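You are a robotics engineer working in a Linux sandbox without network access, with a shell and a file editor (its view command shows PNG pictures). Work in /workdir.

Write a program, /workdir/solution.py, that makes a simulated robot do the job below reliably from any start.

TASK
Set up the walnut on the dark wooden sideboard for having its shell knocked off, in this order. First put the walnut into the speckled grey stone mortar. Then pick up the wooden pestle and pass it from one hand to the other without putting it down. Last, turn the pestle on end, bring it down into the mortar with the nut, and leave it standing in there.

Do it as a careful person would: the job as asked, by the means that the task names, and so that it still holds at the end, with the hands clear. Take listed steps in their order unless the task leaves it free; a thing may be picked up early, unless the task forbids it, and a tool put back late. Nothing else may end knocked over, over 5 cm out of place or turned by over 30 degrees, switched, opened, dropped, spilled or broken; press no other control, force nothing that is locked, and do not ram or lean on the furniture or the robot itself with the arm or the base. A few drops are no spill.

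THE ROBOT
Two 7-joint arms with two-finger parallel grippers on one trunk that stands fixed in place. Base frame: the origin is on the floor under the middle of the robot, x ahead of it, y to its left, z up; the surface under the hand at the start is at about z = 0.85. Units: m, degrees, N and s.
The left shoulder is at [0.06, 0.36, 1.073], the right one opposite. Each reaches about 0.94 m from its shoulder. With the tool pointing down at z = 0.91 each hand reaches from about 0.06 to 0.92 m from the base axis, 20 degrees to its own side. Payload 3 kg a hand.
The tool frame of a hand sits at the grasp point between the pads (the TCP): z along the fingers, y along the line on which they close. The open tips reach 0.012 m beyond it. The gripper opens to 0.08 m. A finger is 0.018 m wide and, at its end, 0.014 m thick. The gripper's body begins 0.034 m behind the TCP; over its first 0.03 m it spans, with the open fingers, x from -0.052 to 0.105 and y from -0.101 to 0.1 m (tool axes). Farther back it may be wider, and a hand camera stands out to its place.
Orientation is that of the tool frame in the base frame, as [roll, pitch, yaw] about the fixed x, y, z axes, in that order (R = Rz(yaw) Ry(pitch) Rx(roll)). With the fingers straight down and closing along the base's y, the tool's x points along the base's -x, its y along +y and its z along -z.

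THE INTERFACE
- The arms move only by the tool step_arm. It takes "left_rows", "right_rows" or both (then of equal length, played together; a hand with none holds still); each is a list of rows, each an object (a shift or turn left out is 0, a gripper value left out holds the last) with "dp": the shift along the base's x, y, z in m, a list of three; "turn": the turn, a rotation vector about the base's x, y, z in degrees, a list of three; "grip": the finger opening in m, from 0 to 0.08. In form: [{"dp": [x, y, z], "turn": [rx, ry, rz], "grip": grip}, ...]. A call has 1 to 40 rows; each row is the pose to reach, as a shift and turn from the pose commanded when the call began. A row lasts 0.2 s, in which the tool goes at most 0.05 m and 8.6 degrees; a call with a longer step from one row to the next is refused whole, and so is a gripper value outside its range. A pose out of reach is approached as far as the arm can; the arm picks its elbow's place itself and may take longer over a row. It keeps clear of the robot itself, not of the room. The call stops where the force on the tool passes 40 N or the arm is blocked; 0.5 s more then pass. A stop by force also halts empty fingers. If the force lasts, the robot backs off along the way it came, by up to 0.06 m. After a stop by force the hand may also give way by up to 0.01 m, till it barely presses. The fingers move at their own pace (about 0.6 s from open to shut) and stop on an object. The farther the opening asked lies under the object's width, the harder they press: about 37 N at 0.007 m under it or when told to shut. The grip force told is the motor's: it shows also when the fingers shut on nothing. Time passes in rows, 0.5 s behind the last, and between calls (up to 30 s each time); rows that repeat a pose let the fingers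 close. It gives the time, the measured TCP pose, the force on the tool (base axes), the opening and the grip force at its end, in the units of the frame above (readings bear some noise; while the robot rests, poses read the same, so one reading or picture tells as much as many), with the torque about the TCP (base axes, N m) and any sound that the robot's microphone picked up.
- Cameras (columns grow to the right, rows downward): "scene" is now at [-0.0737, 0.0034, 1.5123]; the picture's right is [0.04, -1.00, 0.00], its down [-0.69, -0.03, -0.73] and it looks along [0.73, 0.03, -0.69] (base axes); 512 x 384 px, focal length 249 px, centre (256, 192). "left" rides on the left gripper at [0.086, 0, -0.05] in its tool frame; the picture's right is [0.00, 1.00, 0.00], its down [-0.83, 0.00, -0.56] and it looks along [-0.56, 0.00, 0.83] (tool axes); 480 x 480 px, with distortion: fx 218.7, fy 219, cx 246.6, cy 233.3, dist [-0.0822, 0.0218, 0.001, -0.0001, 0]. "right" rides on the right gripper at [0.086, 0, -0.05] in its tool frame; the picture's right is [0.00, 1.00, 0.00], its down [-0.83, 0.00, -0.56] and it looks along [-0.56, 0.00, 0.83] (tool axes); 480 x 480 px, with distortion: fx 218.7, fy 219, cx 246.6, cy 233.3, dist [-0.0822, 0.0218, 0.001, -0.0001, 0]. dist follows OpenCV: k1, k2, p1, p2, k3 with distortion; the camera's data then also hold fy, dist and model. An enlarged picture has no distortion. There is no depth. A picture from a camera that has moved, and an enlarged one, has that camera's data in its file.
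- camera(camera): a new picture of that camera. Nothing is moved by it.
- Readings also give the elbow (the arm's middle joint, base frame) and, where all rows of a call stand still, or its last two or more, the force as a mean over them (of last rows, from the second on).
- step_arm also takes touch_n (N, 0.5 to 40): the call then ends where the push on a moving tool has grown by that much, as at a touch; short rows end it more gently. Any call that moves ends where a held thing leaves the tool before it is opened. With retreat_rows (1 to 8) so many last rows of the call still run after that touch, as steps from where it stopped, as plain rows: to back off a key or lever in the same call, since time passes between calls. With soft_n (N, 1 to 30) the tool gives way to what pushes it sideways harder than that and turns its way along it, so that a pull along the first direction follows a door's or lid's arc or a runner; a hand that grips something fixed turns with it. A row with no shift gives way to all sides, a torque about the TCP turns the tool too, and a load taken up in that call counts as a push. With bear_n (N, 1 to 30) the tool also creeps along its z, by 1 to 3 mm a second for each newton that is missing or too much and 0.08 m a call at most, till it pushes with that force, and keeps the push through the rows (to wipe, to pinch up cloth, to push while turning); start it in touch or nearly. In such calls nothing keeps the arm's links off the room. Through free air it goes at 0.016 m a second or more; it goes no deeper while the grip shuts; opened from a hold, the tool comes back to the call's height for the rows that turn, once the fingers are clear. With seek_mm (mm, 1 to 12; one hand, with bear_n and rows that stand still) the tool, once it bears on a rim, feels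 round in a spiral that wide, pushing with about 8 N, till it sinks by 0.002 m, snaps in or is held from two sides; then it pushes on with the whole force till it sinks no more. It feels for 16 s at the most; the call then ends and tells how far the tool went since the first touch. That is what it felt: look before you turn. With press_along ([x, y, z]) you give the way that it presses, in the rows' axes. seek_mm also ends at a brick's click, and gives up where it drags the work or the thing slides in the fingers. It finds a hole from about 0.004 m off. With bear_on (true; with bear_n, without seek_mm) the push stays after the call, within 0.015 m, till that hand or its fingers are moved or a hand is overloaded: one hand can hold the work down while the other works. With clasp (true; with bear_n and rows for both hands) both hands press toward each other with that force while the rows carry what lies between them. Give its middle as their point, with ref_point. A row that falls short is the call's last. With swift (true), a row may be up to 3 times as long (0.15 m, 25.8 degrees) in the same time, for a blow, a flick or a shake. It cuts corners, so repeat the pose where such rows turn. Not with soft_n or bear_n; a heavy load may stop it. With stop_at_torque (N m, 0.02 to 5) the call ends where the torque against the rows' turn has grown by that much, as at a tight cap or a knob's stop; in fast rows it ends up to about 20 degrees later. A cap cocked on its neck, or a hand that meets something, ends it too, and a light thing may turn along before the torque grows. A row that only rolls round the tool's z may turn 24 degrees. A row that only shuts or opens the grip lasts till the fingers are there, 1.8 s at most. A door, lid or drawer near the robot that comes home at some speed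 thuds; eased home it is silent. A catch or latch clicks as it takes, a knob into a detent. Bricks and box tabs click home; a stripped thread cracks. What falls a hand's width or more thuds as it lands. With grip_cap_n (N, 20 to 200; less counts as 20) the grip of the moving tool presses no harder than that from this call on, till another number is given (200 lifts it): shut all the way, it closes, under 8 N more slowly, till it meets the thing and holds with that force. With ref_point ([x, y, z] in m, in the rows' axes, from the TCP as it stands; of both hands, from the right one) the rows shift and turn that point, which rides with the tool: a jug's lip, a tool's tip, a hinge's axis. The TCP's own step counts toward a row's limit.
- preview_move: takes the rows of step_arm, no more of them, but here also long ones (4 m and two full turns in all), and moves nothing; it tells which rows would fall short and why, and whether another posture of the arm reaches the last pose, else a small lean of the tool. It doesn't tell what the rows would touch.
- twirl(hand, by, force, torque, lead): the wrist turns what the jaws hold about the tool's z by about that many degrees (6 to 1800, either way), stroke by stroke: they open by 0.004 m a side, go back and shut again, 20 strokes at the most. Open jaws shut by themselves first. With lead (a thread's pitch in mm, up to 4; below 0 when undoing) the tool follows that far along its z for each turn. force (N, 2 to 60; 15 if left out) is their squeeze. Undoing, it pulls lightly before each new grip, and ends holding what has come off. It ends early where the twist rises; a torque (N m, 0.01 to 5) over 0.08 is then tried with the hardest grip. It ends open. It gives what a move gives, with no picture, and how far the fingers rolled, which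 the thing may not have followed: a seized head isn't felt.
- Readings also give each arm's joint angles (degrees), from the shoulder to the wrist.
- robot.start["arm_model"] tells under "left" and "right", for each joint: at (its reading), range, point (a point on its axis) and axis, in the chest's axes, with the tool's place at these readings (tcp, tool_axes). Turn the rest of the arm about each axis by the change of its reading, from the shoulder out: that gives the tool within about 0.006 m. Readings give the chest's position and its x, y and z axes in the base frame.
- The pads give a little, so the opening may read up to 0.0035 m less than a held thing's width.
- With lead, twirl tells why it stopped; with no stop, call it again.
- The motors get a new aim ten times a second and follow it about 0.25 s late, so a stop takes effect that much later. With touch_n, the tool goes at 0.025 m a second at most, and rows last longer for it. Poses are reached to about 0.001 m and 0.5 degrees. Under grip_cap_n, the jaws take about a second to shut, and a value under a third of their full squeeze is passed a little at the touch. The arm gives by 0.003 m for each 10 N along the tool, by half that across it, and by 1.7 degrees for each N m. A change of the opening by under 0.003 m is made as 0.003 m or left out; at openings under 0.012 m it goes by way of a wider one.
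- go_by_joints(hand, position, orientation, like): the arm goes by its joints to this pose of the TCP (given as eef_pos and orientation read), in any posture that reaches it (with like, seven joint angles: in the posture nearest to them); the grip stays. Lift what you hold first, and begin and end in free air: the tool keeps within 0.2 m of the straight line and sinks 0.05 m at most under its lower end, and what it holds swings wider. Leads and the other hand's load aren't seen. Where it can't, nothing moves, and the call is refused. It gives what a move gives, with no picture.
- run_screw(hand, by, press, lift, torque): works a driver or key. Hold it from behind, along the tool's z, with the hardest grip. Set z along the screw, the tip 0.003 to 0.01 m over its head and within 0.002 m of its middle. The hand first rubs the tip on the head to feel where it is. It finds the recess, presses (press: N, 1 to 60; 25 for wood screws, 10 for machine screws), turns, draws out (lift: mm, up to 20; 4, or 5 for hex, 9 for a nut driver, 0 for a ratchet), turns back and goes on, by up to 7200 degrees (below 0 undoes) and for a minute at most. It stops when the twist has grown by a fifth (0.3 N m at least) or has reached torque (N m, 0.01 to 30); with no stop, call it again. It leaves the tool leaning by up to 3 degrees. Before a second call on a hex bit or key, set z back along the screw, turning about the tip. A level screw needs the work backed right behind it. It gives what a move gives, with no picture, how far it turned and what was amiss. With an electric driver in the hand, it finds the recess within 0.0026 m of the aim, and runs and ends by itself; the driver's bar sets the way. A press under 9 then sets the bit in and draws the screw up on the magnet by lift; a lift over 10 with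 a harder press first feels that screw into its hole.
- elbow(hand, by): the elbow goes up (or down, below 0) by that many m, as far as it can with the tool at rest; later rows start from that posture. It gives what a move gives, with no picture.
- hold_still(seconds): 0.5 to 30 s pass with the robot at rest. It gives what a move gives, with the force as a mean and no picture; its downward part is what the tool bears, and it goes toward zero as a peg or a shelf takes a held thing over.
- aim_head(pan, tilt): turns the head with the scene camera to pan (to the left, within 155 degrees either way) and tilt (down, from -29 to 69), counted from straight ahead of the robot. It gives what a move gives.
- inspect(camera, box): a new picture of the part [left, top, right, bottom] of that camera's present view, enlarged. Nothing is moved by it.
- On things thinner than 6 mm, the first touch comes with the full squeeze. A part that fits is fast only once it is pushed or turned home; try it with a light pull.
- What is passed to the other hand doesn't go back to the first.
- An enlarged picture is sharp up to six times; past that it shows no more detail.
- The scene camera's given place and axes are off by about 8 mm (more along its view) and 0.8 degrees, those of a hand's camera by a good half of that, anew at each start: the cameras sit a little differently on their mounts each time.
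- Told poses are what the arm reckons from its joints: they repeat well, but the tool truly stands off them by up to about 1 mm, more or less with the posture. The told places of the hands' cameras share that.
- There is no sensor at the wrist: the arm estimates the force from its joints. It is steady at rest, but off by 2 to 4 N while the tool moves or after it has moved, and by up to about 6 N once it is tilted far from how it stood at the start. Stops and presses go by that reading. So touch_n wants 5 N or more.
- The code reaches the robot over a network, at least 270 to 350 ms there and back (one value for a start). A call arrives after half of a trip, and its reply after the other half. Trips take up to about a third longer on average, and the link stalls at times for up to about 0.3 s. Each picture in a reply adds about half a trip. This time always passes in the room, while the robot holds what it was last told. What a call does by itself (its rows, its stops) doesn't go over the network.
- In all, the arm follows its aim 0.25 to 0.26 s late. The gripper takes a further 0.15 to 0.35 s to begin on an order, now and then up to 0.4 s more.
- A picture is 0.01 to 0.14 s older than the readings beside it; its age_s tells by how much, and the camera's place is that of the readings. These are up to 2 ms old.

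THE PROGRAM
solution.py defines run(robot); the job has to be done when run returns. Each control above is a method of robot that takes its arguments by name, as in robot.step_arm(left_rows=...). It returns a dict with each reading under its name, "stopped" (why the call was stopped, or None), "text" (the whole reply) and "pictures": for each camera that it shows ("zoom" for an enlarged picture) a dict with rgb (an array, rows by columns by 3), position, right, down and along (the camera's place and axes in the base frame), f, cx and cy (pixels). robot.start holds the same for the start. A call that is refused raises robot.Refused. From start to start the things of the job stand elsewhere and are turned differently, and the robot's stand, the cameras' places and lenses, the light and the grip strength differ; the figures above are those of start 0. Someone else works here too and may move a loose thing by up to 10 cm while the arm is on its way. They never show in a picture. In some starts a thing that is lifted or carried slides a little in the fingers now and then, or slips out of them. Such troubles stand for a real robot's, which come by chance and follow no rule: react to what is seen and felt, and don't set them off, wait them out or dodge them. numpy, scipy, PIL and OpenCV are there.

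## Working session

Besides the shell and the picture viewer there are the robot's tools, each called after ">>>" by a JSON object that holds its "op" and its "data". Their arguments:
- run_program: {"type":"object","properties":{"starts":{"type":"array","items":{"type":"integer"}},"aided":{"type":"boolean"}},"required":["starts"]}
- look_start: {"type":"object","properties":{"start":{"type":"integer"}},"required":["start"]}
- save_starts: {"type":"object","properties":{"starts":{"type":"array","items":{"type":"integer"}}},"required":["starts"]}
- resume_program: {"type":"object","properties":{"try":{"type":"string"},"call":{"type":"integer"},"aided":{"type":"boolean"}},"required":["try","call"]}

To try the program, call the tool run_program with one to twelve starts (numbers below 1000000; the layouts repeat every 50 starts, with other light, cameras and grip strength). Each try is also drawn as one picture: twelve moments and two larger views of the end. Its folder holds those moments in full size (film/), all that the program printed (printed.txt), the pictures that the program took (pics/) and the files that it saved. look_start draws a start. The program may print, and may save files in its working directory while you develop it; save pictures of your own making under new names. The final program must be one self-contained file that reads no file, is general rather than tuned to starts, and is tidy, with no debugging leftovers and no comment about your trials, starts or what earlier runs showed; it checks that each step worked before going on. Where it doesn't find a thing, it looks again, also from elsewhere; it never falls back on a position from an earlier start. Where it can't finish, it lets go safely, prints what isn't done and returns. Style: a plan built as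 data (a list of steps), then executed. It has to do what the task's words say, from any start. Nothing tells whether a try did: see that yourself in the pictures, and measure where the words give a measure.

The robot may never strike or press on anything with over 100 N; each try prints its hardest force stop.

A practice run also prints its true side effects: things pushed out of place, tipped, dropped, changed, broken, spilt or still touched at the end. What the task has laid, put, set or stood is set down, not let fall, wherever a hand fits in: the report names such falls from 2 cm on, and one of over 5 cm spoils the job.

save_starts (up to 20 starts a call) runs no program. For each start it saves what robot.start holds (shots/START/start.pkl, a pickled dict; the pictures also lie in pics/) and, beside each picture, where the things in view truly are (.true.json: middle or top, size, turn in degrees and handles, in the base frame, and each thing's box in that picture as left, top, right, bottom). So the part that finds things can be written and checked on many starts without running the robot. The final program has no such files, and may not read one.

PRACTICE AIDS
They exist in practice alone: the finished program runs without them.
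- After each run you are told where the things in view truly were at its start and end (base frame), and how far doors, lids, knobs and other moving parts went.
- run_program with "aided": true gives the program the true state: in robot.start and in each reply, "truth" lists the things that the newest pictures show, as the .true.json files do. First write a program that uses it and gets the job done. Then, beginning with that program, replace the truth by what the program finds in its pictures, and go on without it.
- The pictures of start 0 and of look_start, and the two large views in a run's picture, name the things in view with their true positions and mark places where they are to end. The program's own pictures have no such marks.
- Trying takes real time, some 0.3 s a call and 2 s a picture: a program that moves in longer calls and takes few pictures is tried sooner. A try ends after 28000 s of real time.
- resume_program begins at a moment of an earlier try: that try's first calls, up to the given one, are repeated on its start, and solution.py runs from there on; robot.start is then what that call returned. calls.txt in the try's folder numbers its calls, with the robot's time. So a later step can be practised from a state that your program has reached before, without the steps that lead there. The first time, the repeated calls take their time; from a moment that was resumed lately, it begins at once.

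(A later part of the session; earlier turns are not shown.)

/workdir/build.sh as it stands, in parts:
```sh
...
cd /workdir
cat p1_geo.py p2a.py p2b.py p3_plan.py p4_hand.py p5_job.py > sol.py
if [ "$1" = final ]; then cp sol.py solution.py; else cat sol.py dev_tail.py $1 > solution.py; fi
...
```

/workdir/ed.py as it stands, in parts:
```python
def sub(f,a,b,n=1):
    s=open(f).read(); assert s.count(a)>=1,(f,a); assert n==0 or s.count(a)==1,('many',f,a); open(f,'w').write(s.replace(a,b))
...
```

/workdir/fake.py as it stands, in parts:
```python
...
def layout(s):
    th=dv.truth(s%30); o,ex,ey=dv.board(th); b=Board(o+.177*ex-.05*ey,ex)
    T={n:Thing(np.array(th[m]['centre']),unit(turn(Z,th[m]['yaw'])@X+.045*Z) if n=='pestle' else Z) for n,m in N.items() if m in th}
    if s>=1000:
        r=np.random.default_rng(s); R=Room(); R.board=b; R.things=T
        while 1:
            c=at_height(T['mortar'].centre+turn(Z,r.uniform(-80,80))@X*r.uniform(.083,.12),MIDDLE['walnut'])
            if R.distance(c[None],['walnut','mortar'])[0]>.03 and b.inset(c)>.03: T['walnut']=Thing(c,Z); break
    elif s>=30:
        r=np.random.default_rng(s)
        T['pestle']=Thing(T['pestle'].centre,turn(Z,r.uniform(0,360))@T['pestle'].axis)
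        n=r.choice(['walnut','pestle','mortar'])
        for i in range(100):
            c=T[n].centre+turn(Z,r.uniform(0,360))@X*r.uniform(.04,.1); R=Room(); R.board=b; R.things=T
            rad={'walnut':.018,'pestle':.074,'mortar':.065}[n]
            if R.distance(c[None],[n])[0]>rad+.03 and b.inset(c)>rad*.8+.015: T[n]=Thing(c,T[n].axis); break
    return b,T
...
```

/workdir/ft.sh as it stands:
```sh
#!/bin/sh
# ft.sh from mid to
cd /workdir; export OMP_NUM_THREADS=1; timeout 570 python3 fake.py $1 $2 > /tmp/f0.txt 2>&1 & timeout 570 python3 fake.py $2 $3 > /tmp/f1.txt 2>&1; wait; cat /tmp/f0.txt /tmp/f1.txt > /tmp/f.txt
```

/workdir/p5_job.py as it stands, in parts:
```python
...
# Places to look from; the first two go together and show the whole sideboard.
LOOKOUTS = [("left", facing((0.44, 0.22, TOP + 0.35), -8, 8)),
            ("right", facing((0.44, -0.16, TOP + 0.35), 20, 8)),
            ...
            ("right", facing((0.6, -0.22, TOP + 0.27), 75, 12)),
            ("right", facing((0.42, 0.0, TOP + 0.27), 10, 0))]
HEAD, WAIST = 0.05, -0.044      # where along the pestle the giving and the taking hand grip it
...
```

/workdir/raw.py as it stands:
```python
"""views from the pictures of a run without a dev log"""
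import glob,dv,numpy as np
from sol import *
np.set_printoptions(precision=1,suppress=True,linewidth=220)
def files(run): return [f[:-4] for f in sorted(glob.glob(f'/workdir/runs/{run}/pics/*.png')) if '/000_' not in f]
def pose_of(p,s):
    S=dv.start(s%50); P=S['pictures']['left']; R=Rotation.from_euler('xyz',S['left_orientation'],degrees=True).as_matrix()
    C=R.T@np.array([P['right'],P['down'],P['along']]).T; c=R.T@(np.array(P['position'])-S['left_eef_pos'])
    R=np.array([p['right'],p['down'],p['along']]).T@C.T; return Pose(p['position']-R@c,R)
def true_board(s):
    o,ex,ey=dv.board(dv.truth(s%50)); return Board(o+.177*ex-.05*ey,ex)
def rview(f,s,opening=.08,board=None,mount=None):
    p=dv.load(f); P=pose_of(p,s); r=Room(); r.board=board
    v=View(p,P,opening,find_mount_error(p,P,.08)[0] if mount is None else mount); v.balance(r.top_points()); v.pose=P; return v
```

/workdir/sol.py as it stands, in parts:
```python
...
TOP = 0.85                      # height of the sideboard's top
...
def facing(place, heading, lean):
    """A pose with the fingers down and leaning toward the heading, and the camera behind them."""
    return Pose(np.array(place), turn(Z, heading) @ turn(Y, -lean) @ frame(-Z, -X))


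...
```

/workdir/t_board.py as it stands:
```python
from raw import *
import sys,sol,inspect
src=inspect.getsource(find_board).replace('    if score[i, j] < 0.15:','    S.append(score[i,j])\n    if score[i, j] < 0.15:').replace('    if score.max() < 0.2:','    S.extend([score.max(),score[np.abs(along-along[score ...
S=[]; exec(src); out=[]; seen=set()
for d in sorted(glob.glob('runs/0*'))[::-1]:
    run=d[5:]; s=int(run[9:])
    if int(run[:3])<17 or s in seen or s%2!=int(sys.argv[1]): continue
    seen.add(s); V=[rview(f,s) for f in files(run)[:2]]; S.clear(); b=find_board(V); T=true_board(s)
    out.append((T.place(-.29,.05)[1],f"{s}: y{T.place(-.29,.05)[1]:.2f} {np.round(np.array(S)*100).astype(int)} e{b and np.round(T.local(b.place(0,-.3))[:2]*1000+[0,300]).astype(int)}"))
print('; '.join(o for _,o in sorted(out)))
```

```bash
cd /workdir && python3 - <<'E'
from ed import *
sub('p5_job.py','''facing((0.44, 0.22, TOP + 0.35), -8, 8)),''','''facing((0.44, 0.25, TOP + 0.35), -4, 8)),''')
sub('p5_job.py','''facing((0.42, 0.0, TOP + 0.27), 10, 0))]''','''facing((0.42, 0.0, TOP + 0.27), 10, 0)),
            ("left", facing((0.44, 0.37, TOP + 0.35), 0, 8))]''')
sub('p2b.py','score.max() < 0.2:','score.max() < 0.35:')
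sub('p2b.py','score[i, j] < 0.15:','score[i, j] < 0.1:')
sub('fake.py','s%30','s%50'); sub('fake.py','n%30','n%50'); sub('fake.py','elif s>=30:','elif s>=50:')
E
./build.sh; ./ft.sh 30 40 50; cut -c1-130 /tmp/f.txt | grep -E -B1 '!!|NOWATCH|rake|lee[0-9] ' | grep -v '^--'; WHY='<genexpr>' timeout 300 python3 fake.py 46 47 2>&1 | cut -c1-150 | tail -9
```

```text
1612 sol.py
34 109s cpu5 Lw sl180 lee29 | rel0 lee39 | Rp sl90 lee63 | Lp sl-48 lee35 | W0.36/0.4 | rel48 lee25 
35 117s cpu14 Rw sl180 lee45 | rel0 lee54 | R rake | Lp sl90 lee47 | Rp sl-35 lee50 | W0.30/0.1 | rel35 lee50 
36 102s cpu4 Rw sl180 lee40 | rel0 lee38 | Lp sl90 lee57 | Rp sl-35 lee57 | W0.36/0.4 | rel35 lee50 | elb 
37 197s cpu25 Rw sl180 lee64 | rel6 lee20 | elb | Lp sl66 lee29 | Rp sl-48 lee4 | W0.36/0.6 | rel48 lee35 | elb | elb | elb | elb 
    !! 26 Setback at 'take the hands clear': the right hand has no free way. ... Not done: take the hands clear
44 386s cpu78 Rw sl180 lee48 | rel0 lee65 | Rp sl-90 lee49 | Rp sl-90 lee49 | Rp sl-90 lee49 | Rp sl-90 lee49 | Rp sl-90 lee49 | R
    !! 25 Setback at 'grip the pestle': the right fingers shut to 36 mm, which is not the pestle. ... Not done: grip the pestle; l
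46 44s cpu13 Rw sl180 lee47 | rel0 lee60 
    !! 5 Setback at 'grip the pestle': neither hand can get at the pestle. ... Not done: grip the pestle; lif
   z [ 0.49  0.11 -0.87] x [-0.86 -0.1  -0.5 ] ["(-1, 'mortar', [106, -15, -83])", 'j7:-108/-108']
   z [ 0.49  0.11 -0.87] x [-0.86 -0.1  -0.5 ] ["(-6, 'walnut', [106, -15, -74])", 'j7:-108/-108']
   z [ 0.56  0.12 -0.82] x [-0.81 -0.09 -0.57] ["(-11, 'mortar', 'L6')", 'j7:-102/-102']
NONE right <genexpr> 496
   z [ 0.49  0.11 -0.87] x [-0.86 -0.1  -0.5 ] ["(-5, 'mortar', [106, 15, -83])", 'j7:-247/-247']
   z [ 0.49  0.11 -0.87] x [-0.86 -0.1  -0.5 ] ["(-8, 'walnut', [106, 15, -74])", 'j7:-247/-247']
   z [ 0.56  0.12 -0.82] x [-0.81 -0.09 -0.57] ["(-11, 'mortar', 'L6')", 'j7:-255/-255']
46 38s cpu19 Rw sl180 lee47 | rel0 lee60 
    !! 2 Setback at 'grip the pestle': neither hand can get at the pestle. ... Not done: grip the pestle; lif
```

```bash
cd /workdir && ls && cat build.sh && wc -l p*.py
```

```text
build.sh
dev_tail.py
dv.py
e1.py
ed.py
fake.py
ft.sh
kin.py
last.py
lg.sh
lib0.py
lk.py
m.py
mk_x.py
mont.py
p1_geo.py
p2a.py
p2b.py
p3_plan.py
p4_hand.py
p5_job.py
pics
q_tmp.py
raw.py
runs
sh.py
shots
sol.py
sol_019.py
sol_026.py
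solution.py
start0
summ.py
t1.py
t_board.py
t_cal.py
t_close.py
t_held.py
t_knob.py
t_map.py
t_park.py
t_prof.py
t_see.py
t_stand.py
t_sv.py
t_two.py
t_vis.py
v
x1.py
x2.py
x_fault.py
x_room.py
#!/bin/sh
cd /workdir
cat p1_geo.py p2a.py p2b.py p3_plan.py p4_hand.py p5_job.py > sol.py
if [ "$1" = final ]; then cp sol.py solution.py; else cat sol.py dev_tail.py $1 > solution.py; fi
python3 -m pyflakes sol.py 2>/dev/null; python3 -c "import solution" && wc -l sol.py
  155 p1_geo.py
  131 p2a.py
  259 p2b.py
  229 p3_plan.py
  241 p4_hand.py
  597 p5_job.py
 1612 total
```

```bash
cd /workdir && cat p5_job.py
```

```text
# -------------------------------------------------------------------- the job

# Places to look from; the first two go together and show the whole sideboard.
LOOKOUTS = [("left", facing((0.44, 0.25, TOP + 0.35), -4, 8)),
            ("right", facing((0.44, -0.16, TOP + 0.35), 20, 8)),
            ("right", facing((0.64, -0.16, TOP + 0.33), 0, 28)),
            ("left", facing((0.64, 0.12, TOP + 0.33), 0, 28)),
            ("left", facing((0.6, 0.22, TOP + 0.27), -75, 12)),
            ("right", facing((0.6, -0.22, TOP + 0.27), 75, 12)),
            ("right", facing((0.42, 0.0, TOP + 0.27), 10, 0)),
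            ("left", facing((0.44, 0.37, TOP + 0.35), 0, 8))]
HEAD, WAIST = 0.05, -0.044      # where along the pestle the giving and the taking hand grip it
MOST_LEAN = 25                  # a pestle that leans more than this in the mortar is stood anew

# Ways to hold things, each with a cost: the less, the better.
WALNUT_HOLDS = [(abs(lean) / 40 + 60 * abs(aside), held(180 + lean, 0, depth, aside))
                for (lean, depth), aside in product(((0, 0.001), (10, 0.001), (-10, 0.001), (20, 0.002), (-20, 0.002),
                                                     (30, 0.003), (-30, 0.002), (-42, 0.002), (35, 0.007)),
                                                    (0, 0.012, -0.012))]
HEAD_HOLDS = [(cost, held(slant, HEAD, -0.001)) for cost, slant in
              ((0, 90), (0.3, 102), (0.5, 78), (1, 113), (1.3, 66), (1.5, -112), (2, -122))]
SLIDE_HOLDS = [(abs(abs(slant) - 90) / 30, held(slant, along, 0.004))
               for along, slant in product((HEAD, 0.01, WAIST), (90, -90, 113, -113, 67, -67, 55, -125))]
RAKE_HOLDS = [(3, Thing(np.array([side * gap, -end * along, 0.001]), end * Y))
              for (along, gap), side, end in product(((-0.018, 0.0245), (0.025, 0.03)), (1, -1), (1, -1))]
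RIM_HOLDS = [(0, held(180, 0.033, 0, side * (RIM_INNER + RIM_OUTER) / 2)) for side in (1, -1)]
OPENING = {"walnut": 0.07, "pestle": 0.056, "mortar": 0.04}


class Job:
    """The two hands, the room and the steps that PLAN strings together."""

    def __init__(self, robot):
        self.robot, self.room, self.readings = robot, Room(), dict(robot.start)
        self.hands = {side: Hand(robot, self.readings, self.room, side) for side in ("left", "right")}
        self.hands["left"].other, self.hands["right"].other = self.hands["right"], self.hands["left"]
        self.sharpness = dict.fromkeys(PROFILE, 0)      # how well each thing was seen
        self.mortar_home = None                         # where the mortar stood, if it has been slid aside
        self.nut_error = 1e-6 * X                       # where the nut in the mortar was felt, from where it is seen
        self.taker = None                               # the hand that the pestle is passed to
        self.passed = False                             # whether that hand has held the pestle on its own

    def holder(self, name):
        return next((hand for hand in self.hands.values() if hand.load == name), None)

    def wait(self, seconds):
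        self.readings.update(self.robot.hold_still(seconds=seconds))

    # Looking

    def note(self, view):
        """Enter what a view shows into the room, unless it was seen better before; gives the names."""
        things = self.room.things
        names = [name for name in PROFILE if not self.holder(name) and not self.room.in_mortar(name)]
        seen = set()
        for name, (thing, quality) in find_things(view, self.room.board, names).items():
            sharpness = view.scale(thing.centre) * quality ** 4
            if name in things and apart(thing, things[name]) > 0.02:
                faint = quality < 0.7 and sharpness < self.sharpness[name]
                far = length(thing.centre - things[name].centre) > 0.12
                if faint or far or not view.shows(beads(things[name], 0.01)).any():
                    continue
                del things[name]
            if name not in things or sharpness > 0.7 * self.sharpness[name]:
                things[name], self.sharpness[name] = thing, sharpness
            seen.add(name)
        return seen

    def look_into_mortar(self, views, name):
        """Whether the views show this thing in the mortar; if so, its place is entered."""
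        find = find_nut_in_mortar if name == "walnut" else find_pestle_in_mortar
        thing = find(views, self.room.things["mortar"])
        if thing:
            self.room.things[name] = thing
        return thing is not None

    def peer(self):
        """A view down into the mortar, as steep as can be; or None."""
        mortar = self.room.things["mortar"].centre
        poses = [facing(at_height(mortar + beyond * X, TOP + height), heading, lean) for heading, (beyond, lean), height
                 in product(range(-60, 61, 30), ((0.04, 0), (0, 0), (-0.02, 10), (-0.04, 20)), (0.24, 0.3))]
        ways = [Option(angle_between(pose.p + pose.R @ CAMERA - mortar, Z) / 8, None, None, [pose]) for pose in poses]
        first, second = sorted(self.hands.values(), key=Hand.is_parked)
        way = first.choose(ways, 0.08) or second.choose(ways, 0.08)
        if way is None:
            return None
        way.hand.other.park()
        way.hand.travel(way.poses[0], 0.08)
        view = way.hand.look()
        self.note(view)
        return view

    def post_watch(self, hand, other):
        """Bring a free hand to where it sees the mortar from the side, clear of this posture of the other arm."""
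        target = at_height(self.room.things["mortar"].centre, RIM + 0.04)
        ways = []
        for heading, lean, distance in product((25, 45, 65, 85, 105), (10, 24, 37), (0.32, 0.39, 0.46, 0.53)):
            pose = looking_at(target, -heading * hand.outward, lean, distance)
            cost = 8 * distance + abs(pose.R[:, 1] @ other.tool.R[:, 1]) + (lean > 30)
            ways.append(Option(cost, None, None, [pose]))
        way = hand.choose(ways, 0.08, other=other, routed=True, least_space=0.035)
        if way:
            hand.travel(way.poses[0], 0.08)
        else:
            hand.park()

    def watch(self, hand):
        """The view of the mortar from the side, past the other hand."""
        view = hand.look()
        view.hands.append((hand.other.pose, hand.other.opening))
        return register(view, self.room.things["mortar"], self.room.board)

    def search(self, *names):
        """Look from one place after another, and into the mortar, till all these things are found."""
        def missing():
            return [name for name in names if name not in self.room.things]
        nearest_first = sorted(LOOKOUTS[:2], key=lambda lookout: self.hands[lookout[0]].is_parked())
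        for number, (side, pose) in enumerate(nearest_first + LOOKOUTS[2:]):
            hand = self.hands[side]
            if missing() and not hand.other.load:
                hand.other.park()
                if hand.route(pose, 0.08):
                    hand.travel(pose, None if hand.load else 0.08)
                    self.note(hand.look())
            if number % 4 == 1 and missing() and "mortar" in self.room.things:
                view = self.peer()
                for name in missing() if view else ():
                    self.look_into_mortar([view], name)
        if missing():
            raise Impasse(f"the {missing()[0]} is not to be seen")

    def sight(self, views, name, leeway):
        """Find a thing again in new views, and check that it is still about where it was."""
        before = self.room.things[name]
        seen = name in self.note(views[-1])
        if self.room.in_mortar(name):
            seen = self.look_into_mortar(views, name)
        else:
            thing, quality = fit(views, name, self.room.things[name], resting(name), 0.01, self.room.board)
            if quality > 0.5:
                self.room.things[name], seen = thing, True
        if not seen:
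            del self.room.things[name]
            raise Setback(f"the {name} is no longer where it was")
        thing = self.room.things[name]
        if apart(thing, before) > leeway:
            raise Setback(f"the {name} is {100 * length(thing.centre - before.centre):.0f} cm from where it was")
        return thing

    def survey(self):
        """Find the sideboard and the things on it."""
        views = []
        inner_first = sorted(LOOKOUTS[:2], key=lambda lookout: abs(self.hands[lookout[0]].pose.p[1]))
        for side, pose in inner_first + LOOKOUTS[:1:-1]:
            if len(views) >= 2:
                self.hands[side].other.park()
            self.hands[side].travel(pose, 0.08)
            views.append(self.hands[side].look())
            self.room.board = find_board(views) if len(views) >= 2 else None
            if self.room.board:
                break
        else:
            raise Impasse("the sideboard is not to be seen")
        for view in views:
            self.note(view)
        self.search("mortar", "walnut", "pestle")

    # Ways to grip and to put down

    @staticmethod
    def grips(thing, holds, every=15):
        """Options to get at a thing with these holds, from all sides but below."""
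        for (cost, hold), across in product(holds, around(thing.axis, every)):
            pose = pose_for(hold, thing, across)
            if pose.R[2, 2] < -0.3:
                yield Option(cost + 3 * abs(pose.R[2, 1]), hold, across, [hover(pose), pose])

    def ways_into_mortar(self, start):
        """Options to bring the walnut from this place to beside the mortar, over it and as low into it as can be."""
        mortar = self.room.things["mortar"]
        for lean, heading in product((0, -6, 6, -12, 12, -18, 18), range(0, 360, 15)):
            pose = reach_into(mortar, facing(mortar.centre, heading, lean).R, 0.04)
            above = backed(pose, RIM + 0.036 - pose.p[2])
            for cost, side in ((0, unit(flat(start - mortar.centre))), (0.3, -X)):
                yield Option(cost + abs(lean) / 6, None, None, [shifted(above, 0.075 * side), above, pose])

    def ways_to_stand(self, hold):
        """Options to stand the pestle in the mortar when it is held like this."""
        standing = Thing(at_height(self.room.things["mortar"].centre, FLOOR + 0.074), -Z)
        for across in around(Z, 10):
            pose = pose_for(hold, standing, across)
            ahead = unit(flat(pose.R[:, 2]))
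            if ahead[0] > 0:
                yield Option(1 - ahead[0], hold, across,
                             [shifted(pose, rise * Z + advance * ahead)
                              for rise, advance in ((0.085, -0.08), (0.08, 0.012), (0, 0.02), (0, -0.02))])

    def waist_holds(self, hand, sides=(-1,)):
        """Holds at the pestle's waist with which this hand can stand it in the mortar.

        On side -1 its head points away from the camera, which then sees down into the mortar.
        """
        holds, slants = [], ((0, 35, 0.002), (0.6, 48, 0.002), (2, 62, 0.003), (4, 74, 0.002))
        for side, (cost, slant, depth) in product(sides, slants):
            way = hand.choose(self.ways_to_stand(held(side * slant, WAIST, depth)), 0.05, ("pestle", "walnut"))
            if way:
                holds.append((cost + way.cost + side + 1, way.hold))
        return holds

    def close_in(self, grip, name):
        """Bring the open fingers to a thing, looking at it again on the way."""
        hand = grip.hand

        def advance(thing, distance):
            goal = pose_for(grip.hold, thing, grip.across)
            if not hand.rehearse(grip._replace(poses=[goal]), OPENING[name], [name], hand.other.posture, -0.003):
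                raise Setback(f"the way to the {name} is not free")
            hand.edge_in(backed(goal, distance))
        hand.other.park()
        hand.travel(grip.poses[0], OPENING[name], grip.poses[1:])
        far = hand.look()
        thing = self.sight([far], name, 0.025)
        advance(thing, 0.045)
        if not self.room.in_mortar(name):       # from close by, the mortar's inside is hidden
            near = hand.look()
            thing, _ = fit([far, near], name, self.sight([near], name, 0.01), resting(name), board=self.room.board)
        advance(thing, 0)

    def take(self, grip, name):
        """Grip a thing; from a narrow place, draw it out the way that the hand came."""
        hand = grip.hand
        self.close_in(grip, name)
        inside = self.room.in_mortar(name)
        hand.shut_on(name, grip.hold)
        if inside:
            hand.way_out = [shifted(hand.pose, 0.09 * Z)]
        elif min(hand.clearances([hand.posture], hand.opening, (), hand.other.posture)) > 0.015:
            hand.way_out = []
        hand.back_out()

    def shift(self, way, name):
        """Slide a thing over the top: in the fingers, or with a rake's hold before them."""
        hand = way.hand
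        self.close_in(way, name)
        try:
            if abs(way.hold.axis[1]) < 0.7:
                hand.shut_on(name, way.hold)
            hand.feel([shifted(way.poses[-1], hand.pose.p - way.poses[1].p)], 25 if name == "mortar" else 12)
        finally:
            hand.open(OPENING[name])
            hand.way_out = [hover(hand.pose)]
            self.room.things[name] = Thing(at_height(to_base(hand.pose, way.hold).centre, MIDDLE[name]),
                                           Z if name == "mortar" else hand.pose.R @ way.hold.axis)
        hand.back_out()
        self.sight([hand.look()], name, np.inf)

    def set_down(self, hand):
        """Lay what the hand carries on a free spot that both hands reach."""
        name, spots = hand.load, self.room.top_points()
        space = np.minimum(self.room.distance(spots + 0.015 * Z), self.room.board.inset(spots))
        merit = np.minimum(space, BULK[name][0] + 0.06) - 0.1 * length(flat(spots) - 0.55 * X)
        spot = at_height(spots[np.argmax(merit)], MIDDLE[name] + 0.003)
        # A hold that leaves no room under the hand lays the pestle's head down and keeps its handle a little up.
        lying = [(0, Thing(spot, Z))] if name == "walnut" else [
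            (20 * dip, Thing(spot + 0.06 * dip * Z, unit(axis - dip * Z)))
            for axis, dip in product(around(Z, 30), (0, 0.15, 0.3))]
        ways = [way for cost, thing in lying for way in self.grips(thing, [(cost, hand.hold)], 30)]
        way = hand.choose(ways, OPENING[name], other=hand.other.posture, routed=True)
        if way is None:
            raise Setback(f"there is no place to put the {name} down")
        above, goal = way.poses
        hand.travel(above, then=[goal])
        hand.way_out = [above]
        hand.feel([goal, shifted(goal, -0.004 * Z)], 6)
        self.room.things[name] = to_base(hand.pose, hand.hold)
        hand.open(OPENING[name])
        hand.back_out()

    # The walnut

    def walnut_grip(self, least_space):
        """The best grip on the walnut, with a hand that can also reach into the mortar if there is one."""
        grips, choices = list(self.grips(self.room.things["walnut"], WALNUT_HOLDS, 6)), []
< truncated lines 284-296 >
...se(ways, OPENING["mortar"], ["mortar"]) for hand in self.hands.values())

    def make_room(self):
        """Where the walnut lies too close behind the mortar, slide the mortar aside by as little as will do."""
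        things = self.room.things
        mortar = things["mortar"]
        away = unit(flat(mortar.centre - things["walnut"].centre))
        for distance, angle in product((0.04, 0.08, 0.12), (0, 30, -30, 60, -60, 90, -90)):
            shift = distance * turn(Z, angle) @ away
            things["mortar"] = Thing(mortar.centre + shift, Z)
            track = at_height(mortar.centre + np.outer((0.5, 1), shift), TOP + 0.02)
            helps = (self.room.distance(track, ["mortar"]).min() > RIM_OUTER + 0.005
                     and self.room.board.inset(track).min() > RIM_OUTER and self.walnut_grip(0.01))
            things["mortar"] = mortar
            if helps and (way := self.way_to_slide_mortar(shift)):
                self.mortar_home = self.mortar_home or mortar
                self.shift(way, "mortar")
                return

    def restore_mortar(self):
        for _ in range(3 if self.mortar_home else 0):
            self.search("mortar")
            shift = self.mortar_home.centre - self.room.things["mortar"].centre
            if length(shift) < 0.02:
                self.mortar_home = None
                return
            if way := self.way_to_slide_mortar(shift):
                self.shift(way, "mortar")

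    def grip_walnut(self):
        self.search("mortar", "walnut")
        if self.room.in_mortar("walnut"):
            return
        grip = self.walnut_grip(0.006)
        if not grip:
            self.make_room()
        for least_space in (0.006, 0.002, -0.002):      # the hand feels its way in, so a tight fit may be tried
            grip = grip or self.walnut_grip(least_space)
        if not grip:
            self.room.things.clear()
            raise Impasse("neither hand can get at the walnut")
        self.take(grip, "walnut")

    def put_walnut(self):
        hand = self.holder("walnut")
        if hand is None:
            return
        self.search("mortar")
        hand.other.park()
        way = hand.choose(self.ways_into_mortar(hand.pose.p), 0.04, ["mortar"], routed=True)
        if way is None:
            self.set_down(hand)
            raise Setback(f"the {hand.side} hand doesn't reach into the mortar")
        hand.travel(way.poses[0], then=way.poses[1:])
        before = self.room.things["mortar"]
        mortar = self.sight([hand.past_load(hand.look())], "mortar", 0.015)
        above, goal = (shifted(pose, mortar.centre - before.centre) for pose in way.poses[1:])
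        hand.way_out = [above]
        hand.glide(above, backed(goal, 0.022))
        hand.edge_in(goal)
        # Off the middle, the nut leaves room for the pestle.
        hand.feel([shifted(goal, np.copysign(0.009, goal.R[0, 0]) * flat(goal.R[:, 0]))], 5)
        hand.open(hand.opening + 0.006)
        self.wait(0.5)
        hand.back_out()

    def check_walnut(self):
        self.search("mortar")
        self.room.things.pop("walnut", None)
        view = self.peer()
        if not (view and self.look_into_mortar([view], "walnut")):
            raise Setback("the walnut is not to be seen in the mortar")

    # The pestle

    def best_grip(self, pestle, holds):
        return cheapest(hand.choose(self.grips(pestle, holds[hand]), OPENING["pestle"], ["pestle"]) for hand in holds)

    def ways_to_shift(self, pestle, holds):
        """Options to slide or rake the pestle over the top to where it can be gripped, or has more room."""
        sideways = unit(np.cross(pestle.axis, Z))
        slid, raked = list(self.grips(pestle, SLIDE_HOLDS, 180)), list(self.grips(pestle, RAKE_HOLDS, 5))
        for bearing, distance, angle in product(range(0, 360, 45), (0.035, 0.08), (0, -50, 50)):
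            shift, twist = distance * turn(Z, bearing) @ sideways, turn(Z, angle)
            target = Thing(pestle.centre + shift, twist @ pestle.axis)
            ends = beads(pestle, 0.06), beads(target, 0.06)
            spaces = [self.room.distance(points, ["pestle"]).min() for points in np.linspace(*ends, 5)]
            if min(spaces) < min(spaces[0], 0.035) or self.room.board.inset(ends[1]).min() < 0.035:
                continue
            grip = self.best_grip(target, holds)
            cost = (grip.cost if grip else 40 - 100 * spaces[-1]) + 5 * distance + abs(angle) / 100
            pushing = [way for way in raked if angle == 0 and way.poses[1].R[2, 2] < -0.75
                       and angle_between(flat(way.across * way.hold.centre[0]), shift) < 20]
            for way in slid + pushing:
                end = pose_for(way.hold, target, twist @ way.across)
                yield way._replace(cost=cost + way.cost, poses=way.poses + path(way.poses[1], end, 0.1))

    def fetch_pestle(self, holds):
        """Grip the pestle with one of these hands and holds, if need be after moving it into the open."""
        for shifts_left in (3, 2, 1, 0):
            pestle = self.room.things["pestle"]
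            grip, shift = self.best_grip(pestle, holds), None
            if shifts_left and not grip and not self.room.in_mortar("pestle"):
                ways = list(self.ways_to_shift(pestle, holds))
                shift = cheapest(hand.choose(ways, OPENING["pestle"], ["pestle"]) for hand in holds)
            if not shift:
                break
            self.shift(shift, "pestle")
        if grip:
            self.take(grip, "pestle")
        return grip is not None

    def grip_pestle(self):
        """Once the pestle has been passed on, the hand that took it picks it up again if it can."""
        self.search("mortar", "pestle")
        if self.passed:
            inside, taker = self.room.in_mortar("pestle"), self.taker
            sides = (-1, 1) if inside else (-1,)
            if self.room.lean() <= MOST_LEAN or self.fetch_pestle({taker: self.waist_holds(taker, sides)}):
                return
            if inside:
                del self.room.things["pestle"]
                raise Impasse(f"the {taker.side} hand can't get at the pestle, which leans in the mortar")
        holds = {}
        for hand in [self.taker.other] if self.taker else self.hands.values():
            onward = min((cost for cost, _ in self.waist_holds(hand.other)), default=np.inf)
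            holds[hand] = [(cost + onward, hold) for cost, hold in HEAD_HOLDS]
        if not self.fetch_pestle(holds):
            del self.room.things["pestle"]
            raise Impasse("neither hand can get at the pestle")

    def measure_hold(self, hand, views):
        """See how the pestle lies in this hand."""
        pestle = find_held_pestle(views, hand.pose, hand.hold)
        if pestle is None:
            raise Setback(f"the pestle is not to be made out in the {hand.side} hand")
        hand.hold = to_tool(hand.pose, pestle)
        return pestle

    def ways_to_offer(self, giver, holds):
        """Options to hold the pestle out to the other hand, low over a free patch of the top."""
        for x, y, heading in product((0.47, 0.53, 0.59), (-0.14, -0.07, 0, 0.07, 0.14), (0, 20)):
            axis = turn(Z, -heading * giver.outward) @ Y * giver.outward
            below = beads(Thing(np.array([x, y, MIDDLE["pestle"]]), axis), 0.06)
            space = min(self.room.distance(below).min(), self.room.board.inset(below).min())
            for height in (0.1, 0.14, 0.19):
                pestle = Thing(np.array([x, y, TOP + height]), axis)
                ways = self.grips(pestle, [(3 * penalty(space, 0.12) + 10 * height, giver.hold)], 180)
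                way = giver.choose([way._replace(poses=way.poses[1:]) for way in ways], OPENING["pestle"])
                grip = way and giver.other.choose(self.grips(pestle, holds), 0.05, other=way.posture)
                if grip:
                    yield way._replace(cost=way.cost + grip.cost)

    def pass_pestle(self):
        giver = self.holder("pestle")
        if giver in (None, self.taker):
            return
        self.search("mortar")
        taker = giver.other
        taker.park()
        holds = self.waist_holds(taker)
        offer = giver.choose(self.ways_to_offer(giver, holds), OPENING["pestle"], routed=True)
        if offer:
            giver.travel(offer.poses[0])
        grips = self.grips(to_base(giver.pose, giver.hold), holds)
        grip = offer and taker.choose(grips, 0.05, other=giver.posture, routed=True)
        if grip is None:
            giver.missed.append(giver.pose)
            self.set_down(giver)
            raise Setback(f"the {taker.side} hand can't get at the pestle's handle")
        taker.travel(grip.poses[0], 0.05, grip.poses[1:])
        goal = pose_for(grip.hold, self.measure_hold(giver, [giver.look(), taker.look()]), grip.across)
        if not taker.rehearse(grip._replace(poses=[goal]), 0.05, (), giver.posture, 0):
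            raise Setback("the way to the pestle's handle is not free")
        taker.edge_in(backed(goal, 0.05), goal)
        taker.shut_on("pestle", grip.hold)
        self.taker, taker.way_out = taker, []
        giver.way_out = [shifted(backed(giver.pose, 0.05), 0.04 * giver.pose.R @ giver.hold.axis)]
        giver.open(OPENING["pestle"])
        giver.back_out()
        self.passed = True

    def lower_pestle(self, hand, across):
        """The head goes down beside the nut and follows the bowl inward, easing the nut aside."""
        middle = self.room.things["mortar"].centre
        away = flat(middle - self.room.things["walnut"].centre - self.nut_error)
        heights = np.array([-0.012, 0.002, 0.012, 0.028])
        asides = np.minimum([0.016, 0.016, 0.022, 0.026], max(0.04 - length(away), 0.016))

        def upright(aside, height):
            foot = at_height(middle + aside * unit(away), FLOOR + height)
            return pose_for(hand.hold, Thing(foot + 0.074 * Z, -Z), across)
        hand.way_out, height = [upright(0.01, 0.085)], 0.035
        hand.glide(upright(0.01, 0.08), upright(0.018, 0.043))
        for _ in range(4):
            levels = [height + 0.001, *heights[heights < height][::-1]]
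            if not hand.feel([upright(np.interp(level, heights, asides), level) for level in levels], 6):
                break
            height = hand.pose.p[2] - upright(0, 0).p[2]
            if height < 0.007:
                return
            if height > 0.026:      # at the nut's top: the nut lies nearer than it looked
                asides[-1] += 0.002
                self.nut_error += 0.002 * unit(away)
            else:
                asides -= 0.002
        raise Setback("the pestle has not met the mortar's floor")

    def stand_pestle(self):
        hand = self.holder("pestle")
        if hand is None:
            return
        self.search("mortar")
        ways, watcher = list(self.ways_to_stand(hand.hold)), hand.other
        way = hand.choose(ways, 0.05, ("mortar", "walnut"))
        if way is None:
            watcher.park()
            self.set_down(hand)
            raise Setback(f"the {hand.side} hand can't bring the pestle over the mortar")
        self.post_watch(watcher, way.posture)
        way = hand.choose(ways, 0.05, ("mortar", "walnut"), watcher.posture, routed=True) or way
        hand.travel(way.poses[0], then=way.poses[1:])
        if watcher.is_parked():
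            self.post_watch(watcher, hand.posture)
        own, side = hand.look(), self.watch(watcher)
        self.measure_hold(hand, [own, side])
        self.sight([hand.past_load(own), side], "mortar", 0.025)
        self.look_into_mortar([own], "walnut")
        self.lower_pestle(hand, way.across)
        self.room.things["pestle"] = to_base(hand.pose, hand.hold)
        hand.way_out = [backed(hand.pose, 0.09)]
        hand.open(hand.opening + 0.005)
        self.wait(1)
        hand.open(0.05)
        hand.back_out()

    def check_pestle(self):
        self.wait(1.5)
        if not self.look_into_mortar([self.taker.look(), self.watch(self.taker.other)], "pestle"):
            del self.room.things["pestle"]
            raise Setback("the pestle is not to be seen in the mortar")
        if self.room.lean() > MOST_LEAN:
            raise Impasse(f"the pestle leans by {self.room.lean():.0f} degrees")

    def clear_hands(self):
        for hand in self.hands.values():
            hand.park()

    def recover(self):
        """Bring both hands back into free air, and give what has fallen time to come to rest."""
        self.wait(0.5)
        for hand in self.hands.values():
            for action in (hand.check_load, hand.back_out):
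                try:
                    action()
                except (Setback, self.robot.Refused) as trouble:
                    print(f"While backing out: {trouble}.")

    def let_go(self):
        """Put down what is still held and draw back, as far as that can be done."""
        for hand in sorted(self.hands.values(), key=lambda hand: bool(hand.load)):
            try:
                if hand.load:
                    self.set_down(hand)
                hand.park()
            except (Setback, self.robot.Refused) as trouble:
                print(f"While letting go: {trouble}.")


Step = namedtuple("Step", "words action thing")
PLAN = [Step("find the things", Job.survey, None),
        Step("grip the walnut", Job.grip_walnut, "walnut"),
        Step("put the walnut into the mortar", Job.put_walnut, "walnut"),
        Step("slide the mortar back if it was moved", Job.restore_mortar, "walnut"),
        Step("see that the walnut lies in the mortar", Job.check_walnut, "walnut"),
        Step("grip the pestle", Job.grip_pestle, "pestle"),
        Step("lift the pestle and pass it to the other hand", Job.pass_pestle, "pestle"),
        Step("stand the pestle in the mortar", Job.stand_pestle, "pestle"),
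        Step("see that the pestle stays standing", Job.check_pestle, "pestle"),
        Step("take the hands clear", Job.clear_hands, None)]
MOST_SETBACKS = 23


def run(robot):
    """Work through the plan. After a setback, go on from gripping the thing, or from the next step if it is held."""
    job, number, setbacks = Job(robot), 0, 0
    while number < len(PLAN):
        step = PLAN[number]
        try:
            step.action(job)
            number += 1
        except (Setback, robot.Refused, ValueError, LookupError) as trouble:
            print(f"Setback at '{step.words}': {trouble}.")
            setbacks += 6 if isinstance(trouble, Impasse) else 1
            job.recover()
            if setbacks > MOST_SETBACKS:
                job.let_go()
                print("Not done: " + "; ".join(left.words for left in PLAN[number:]) + ".")
                return
            if step.thing:
                number = [other.thing for other in PLAN].index(step.thing) + bool(job.holder(step.thing))
    print("Done: the walnut is in the mortar, and the pestle has changed hands and stands in it.")
```

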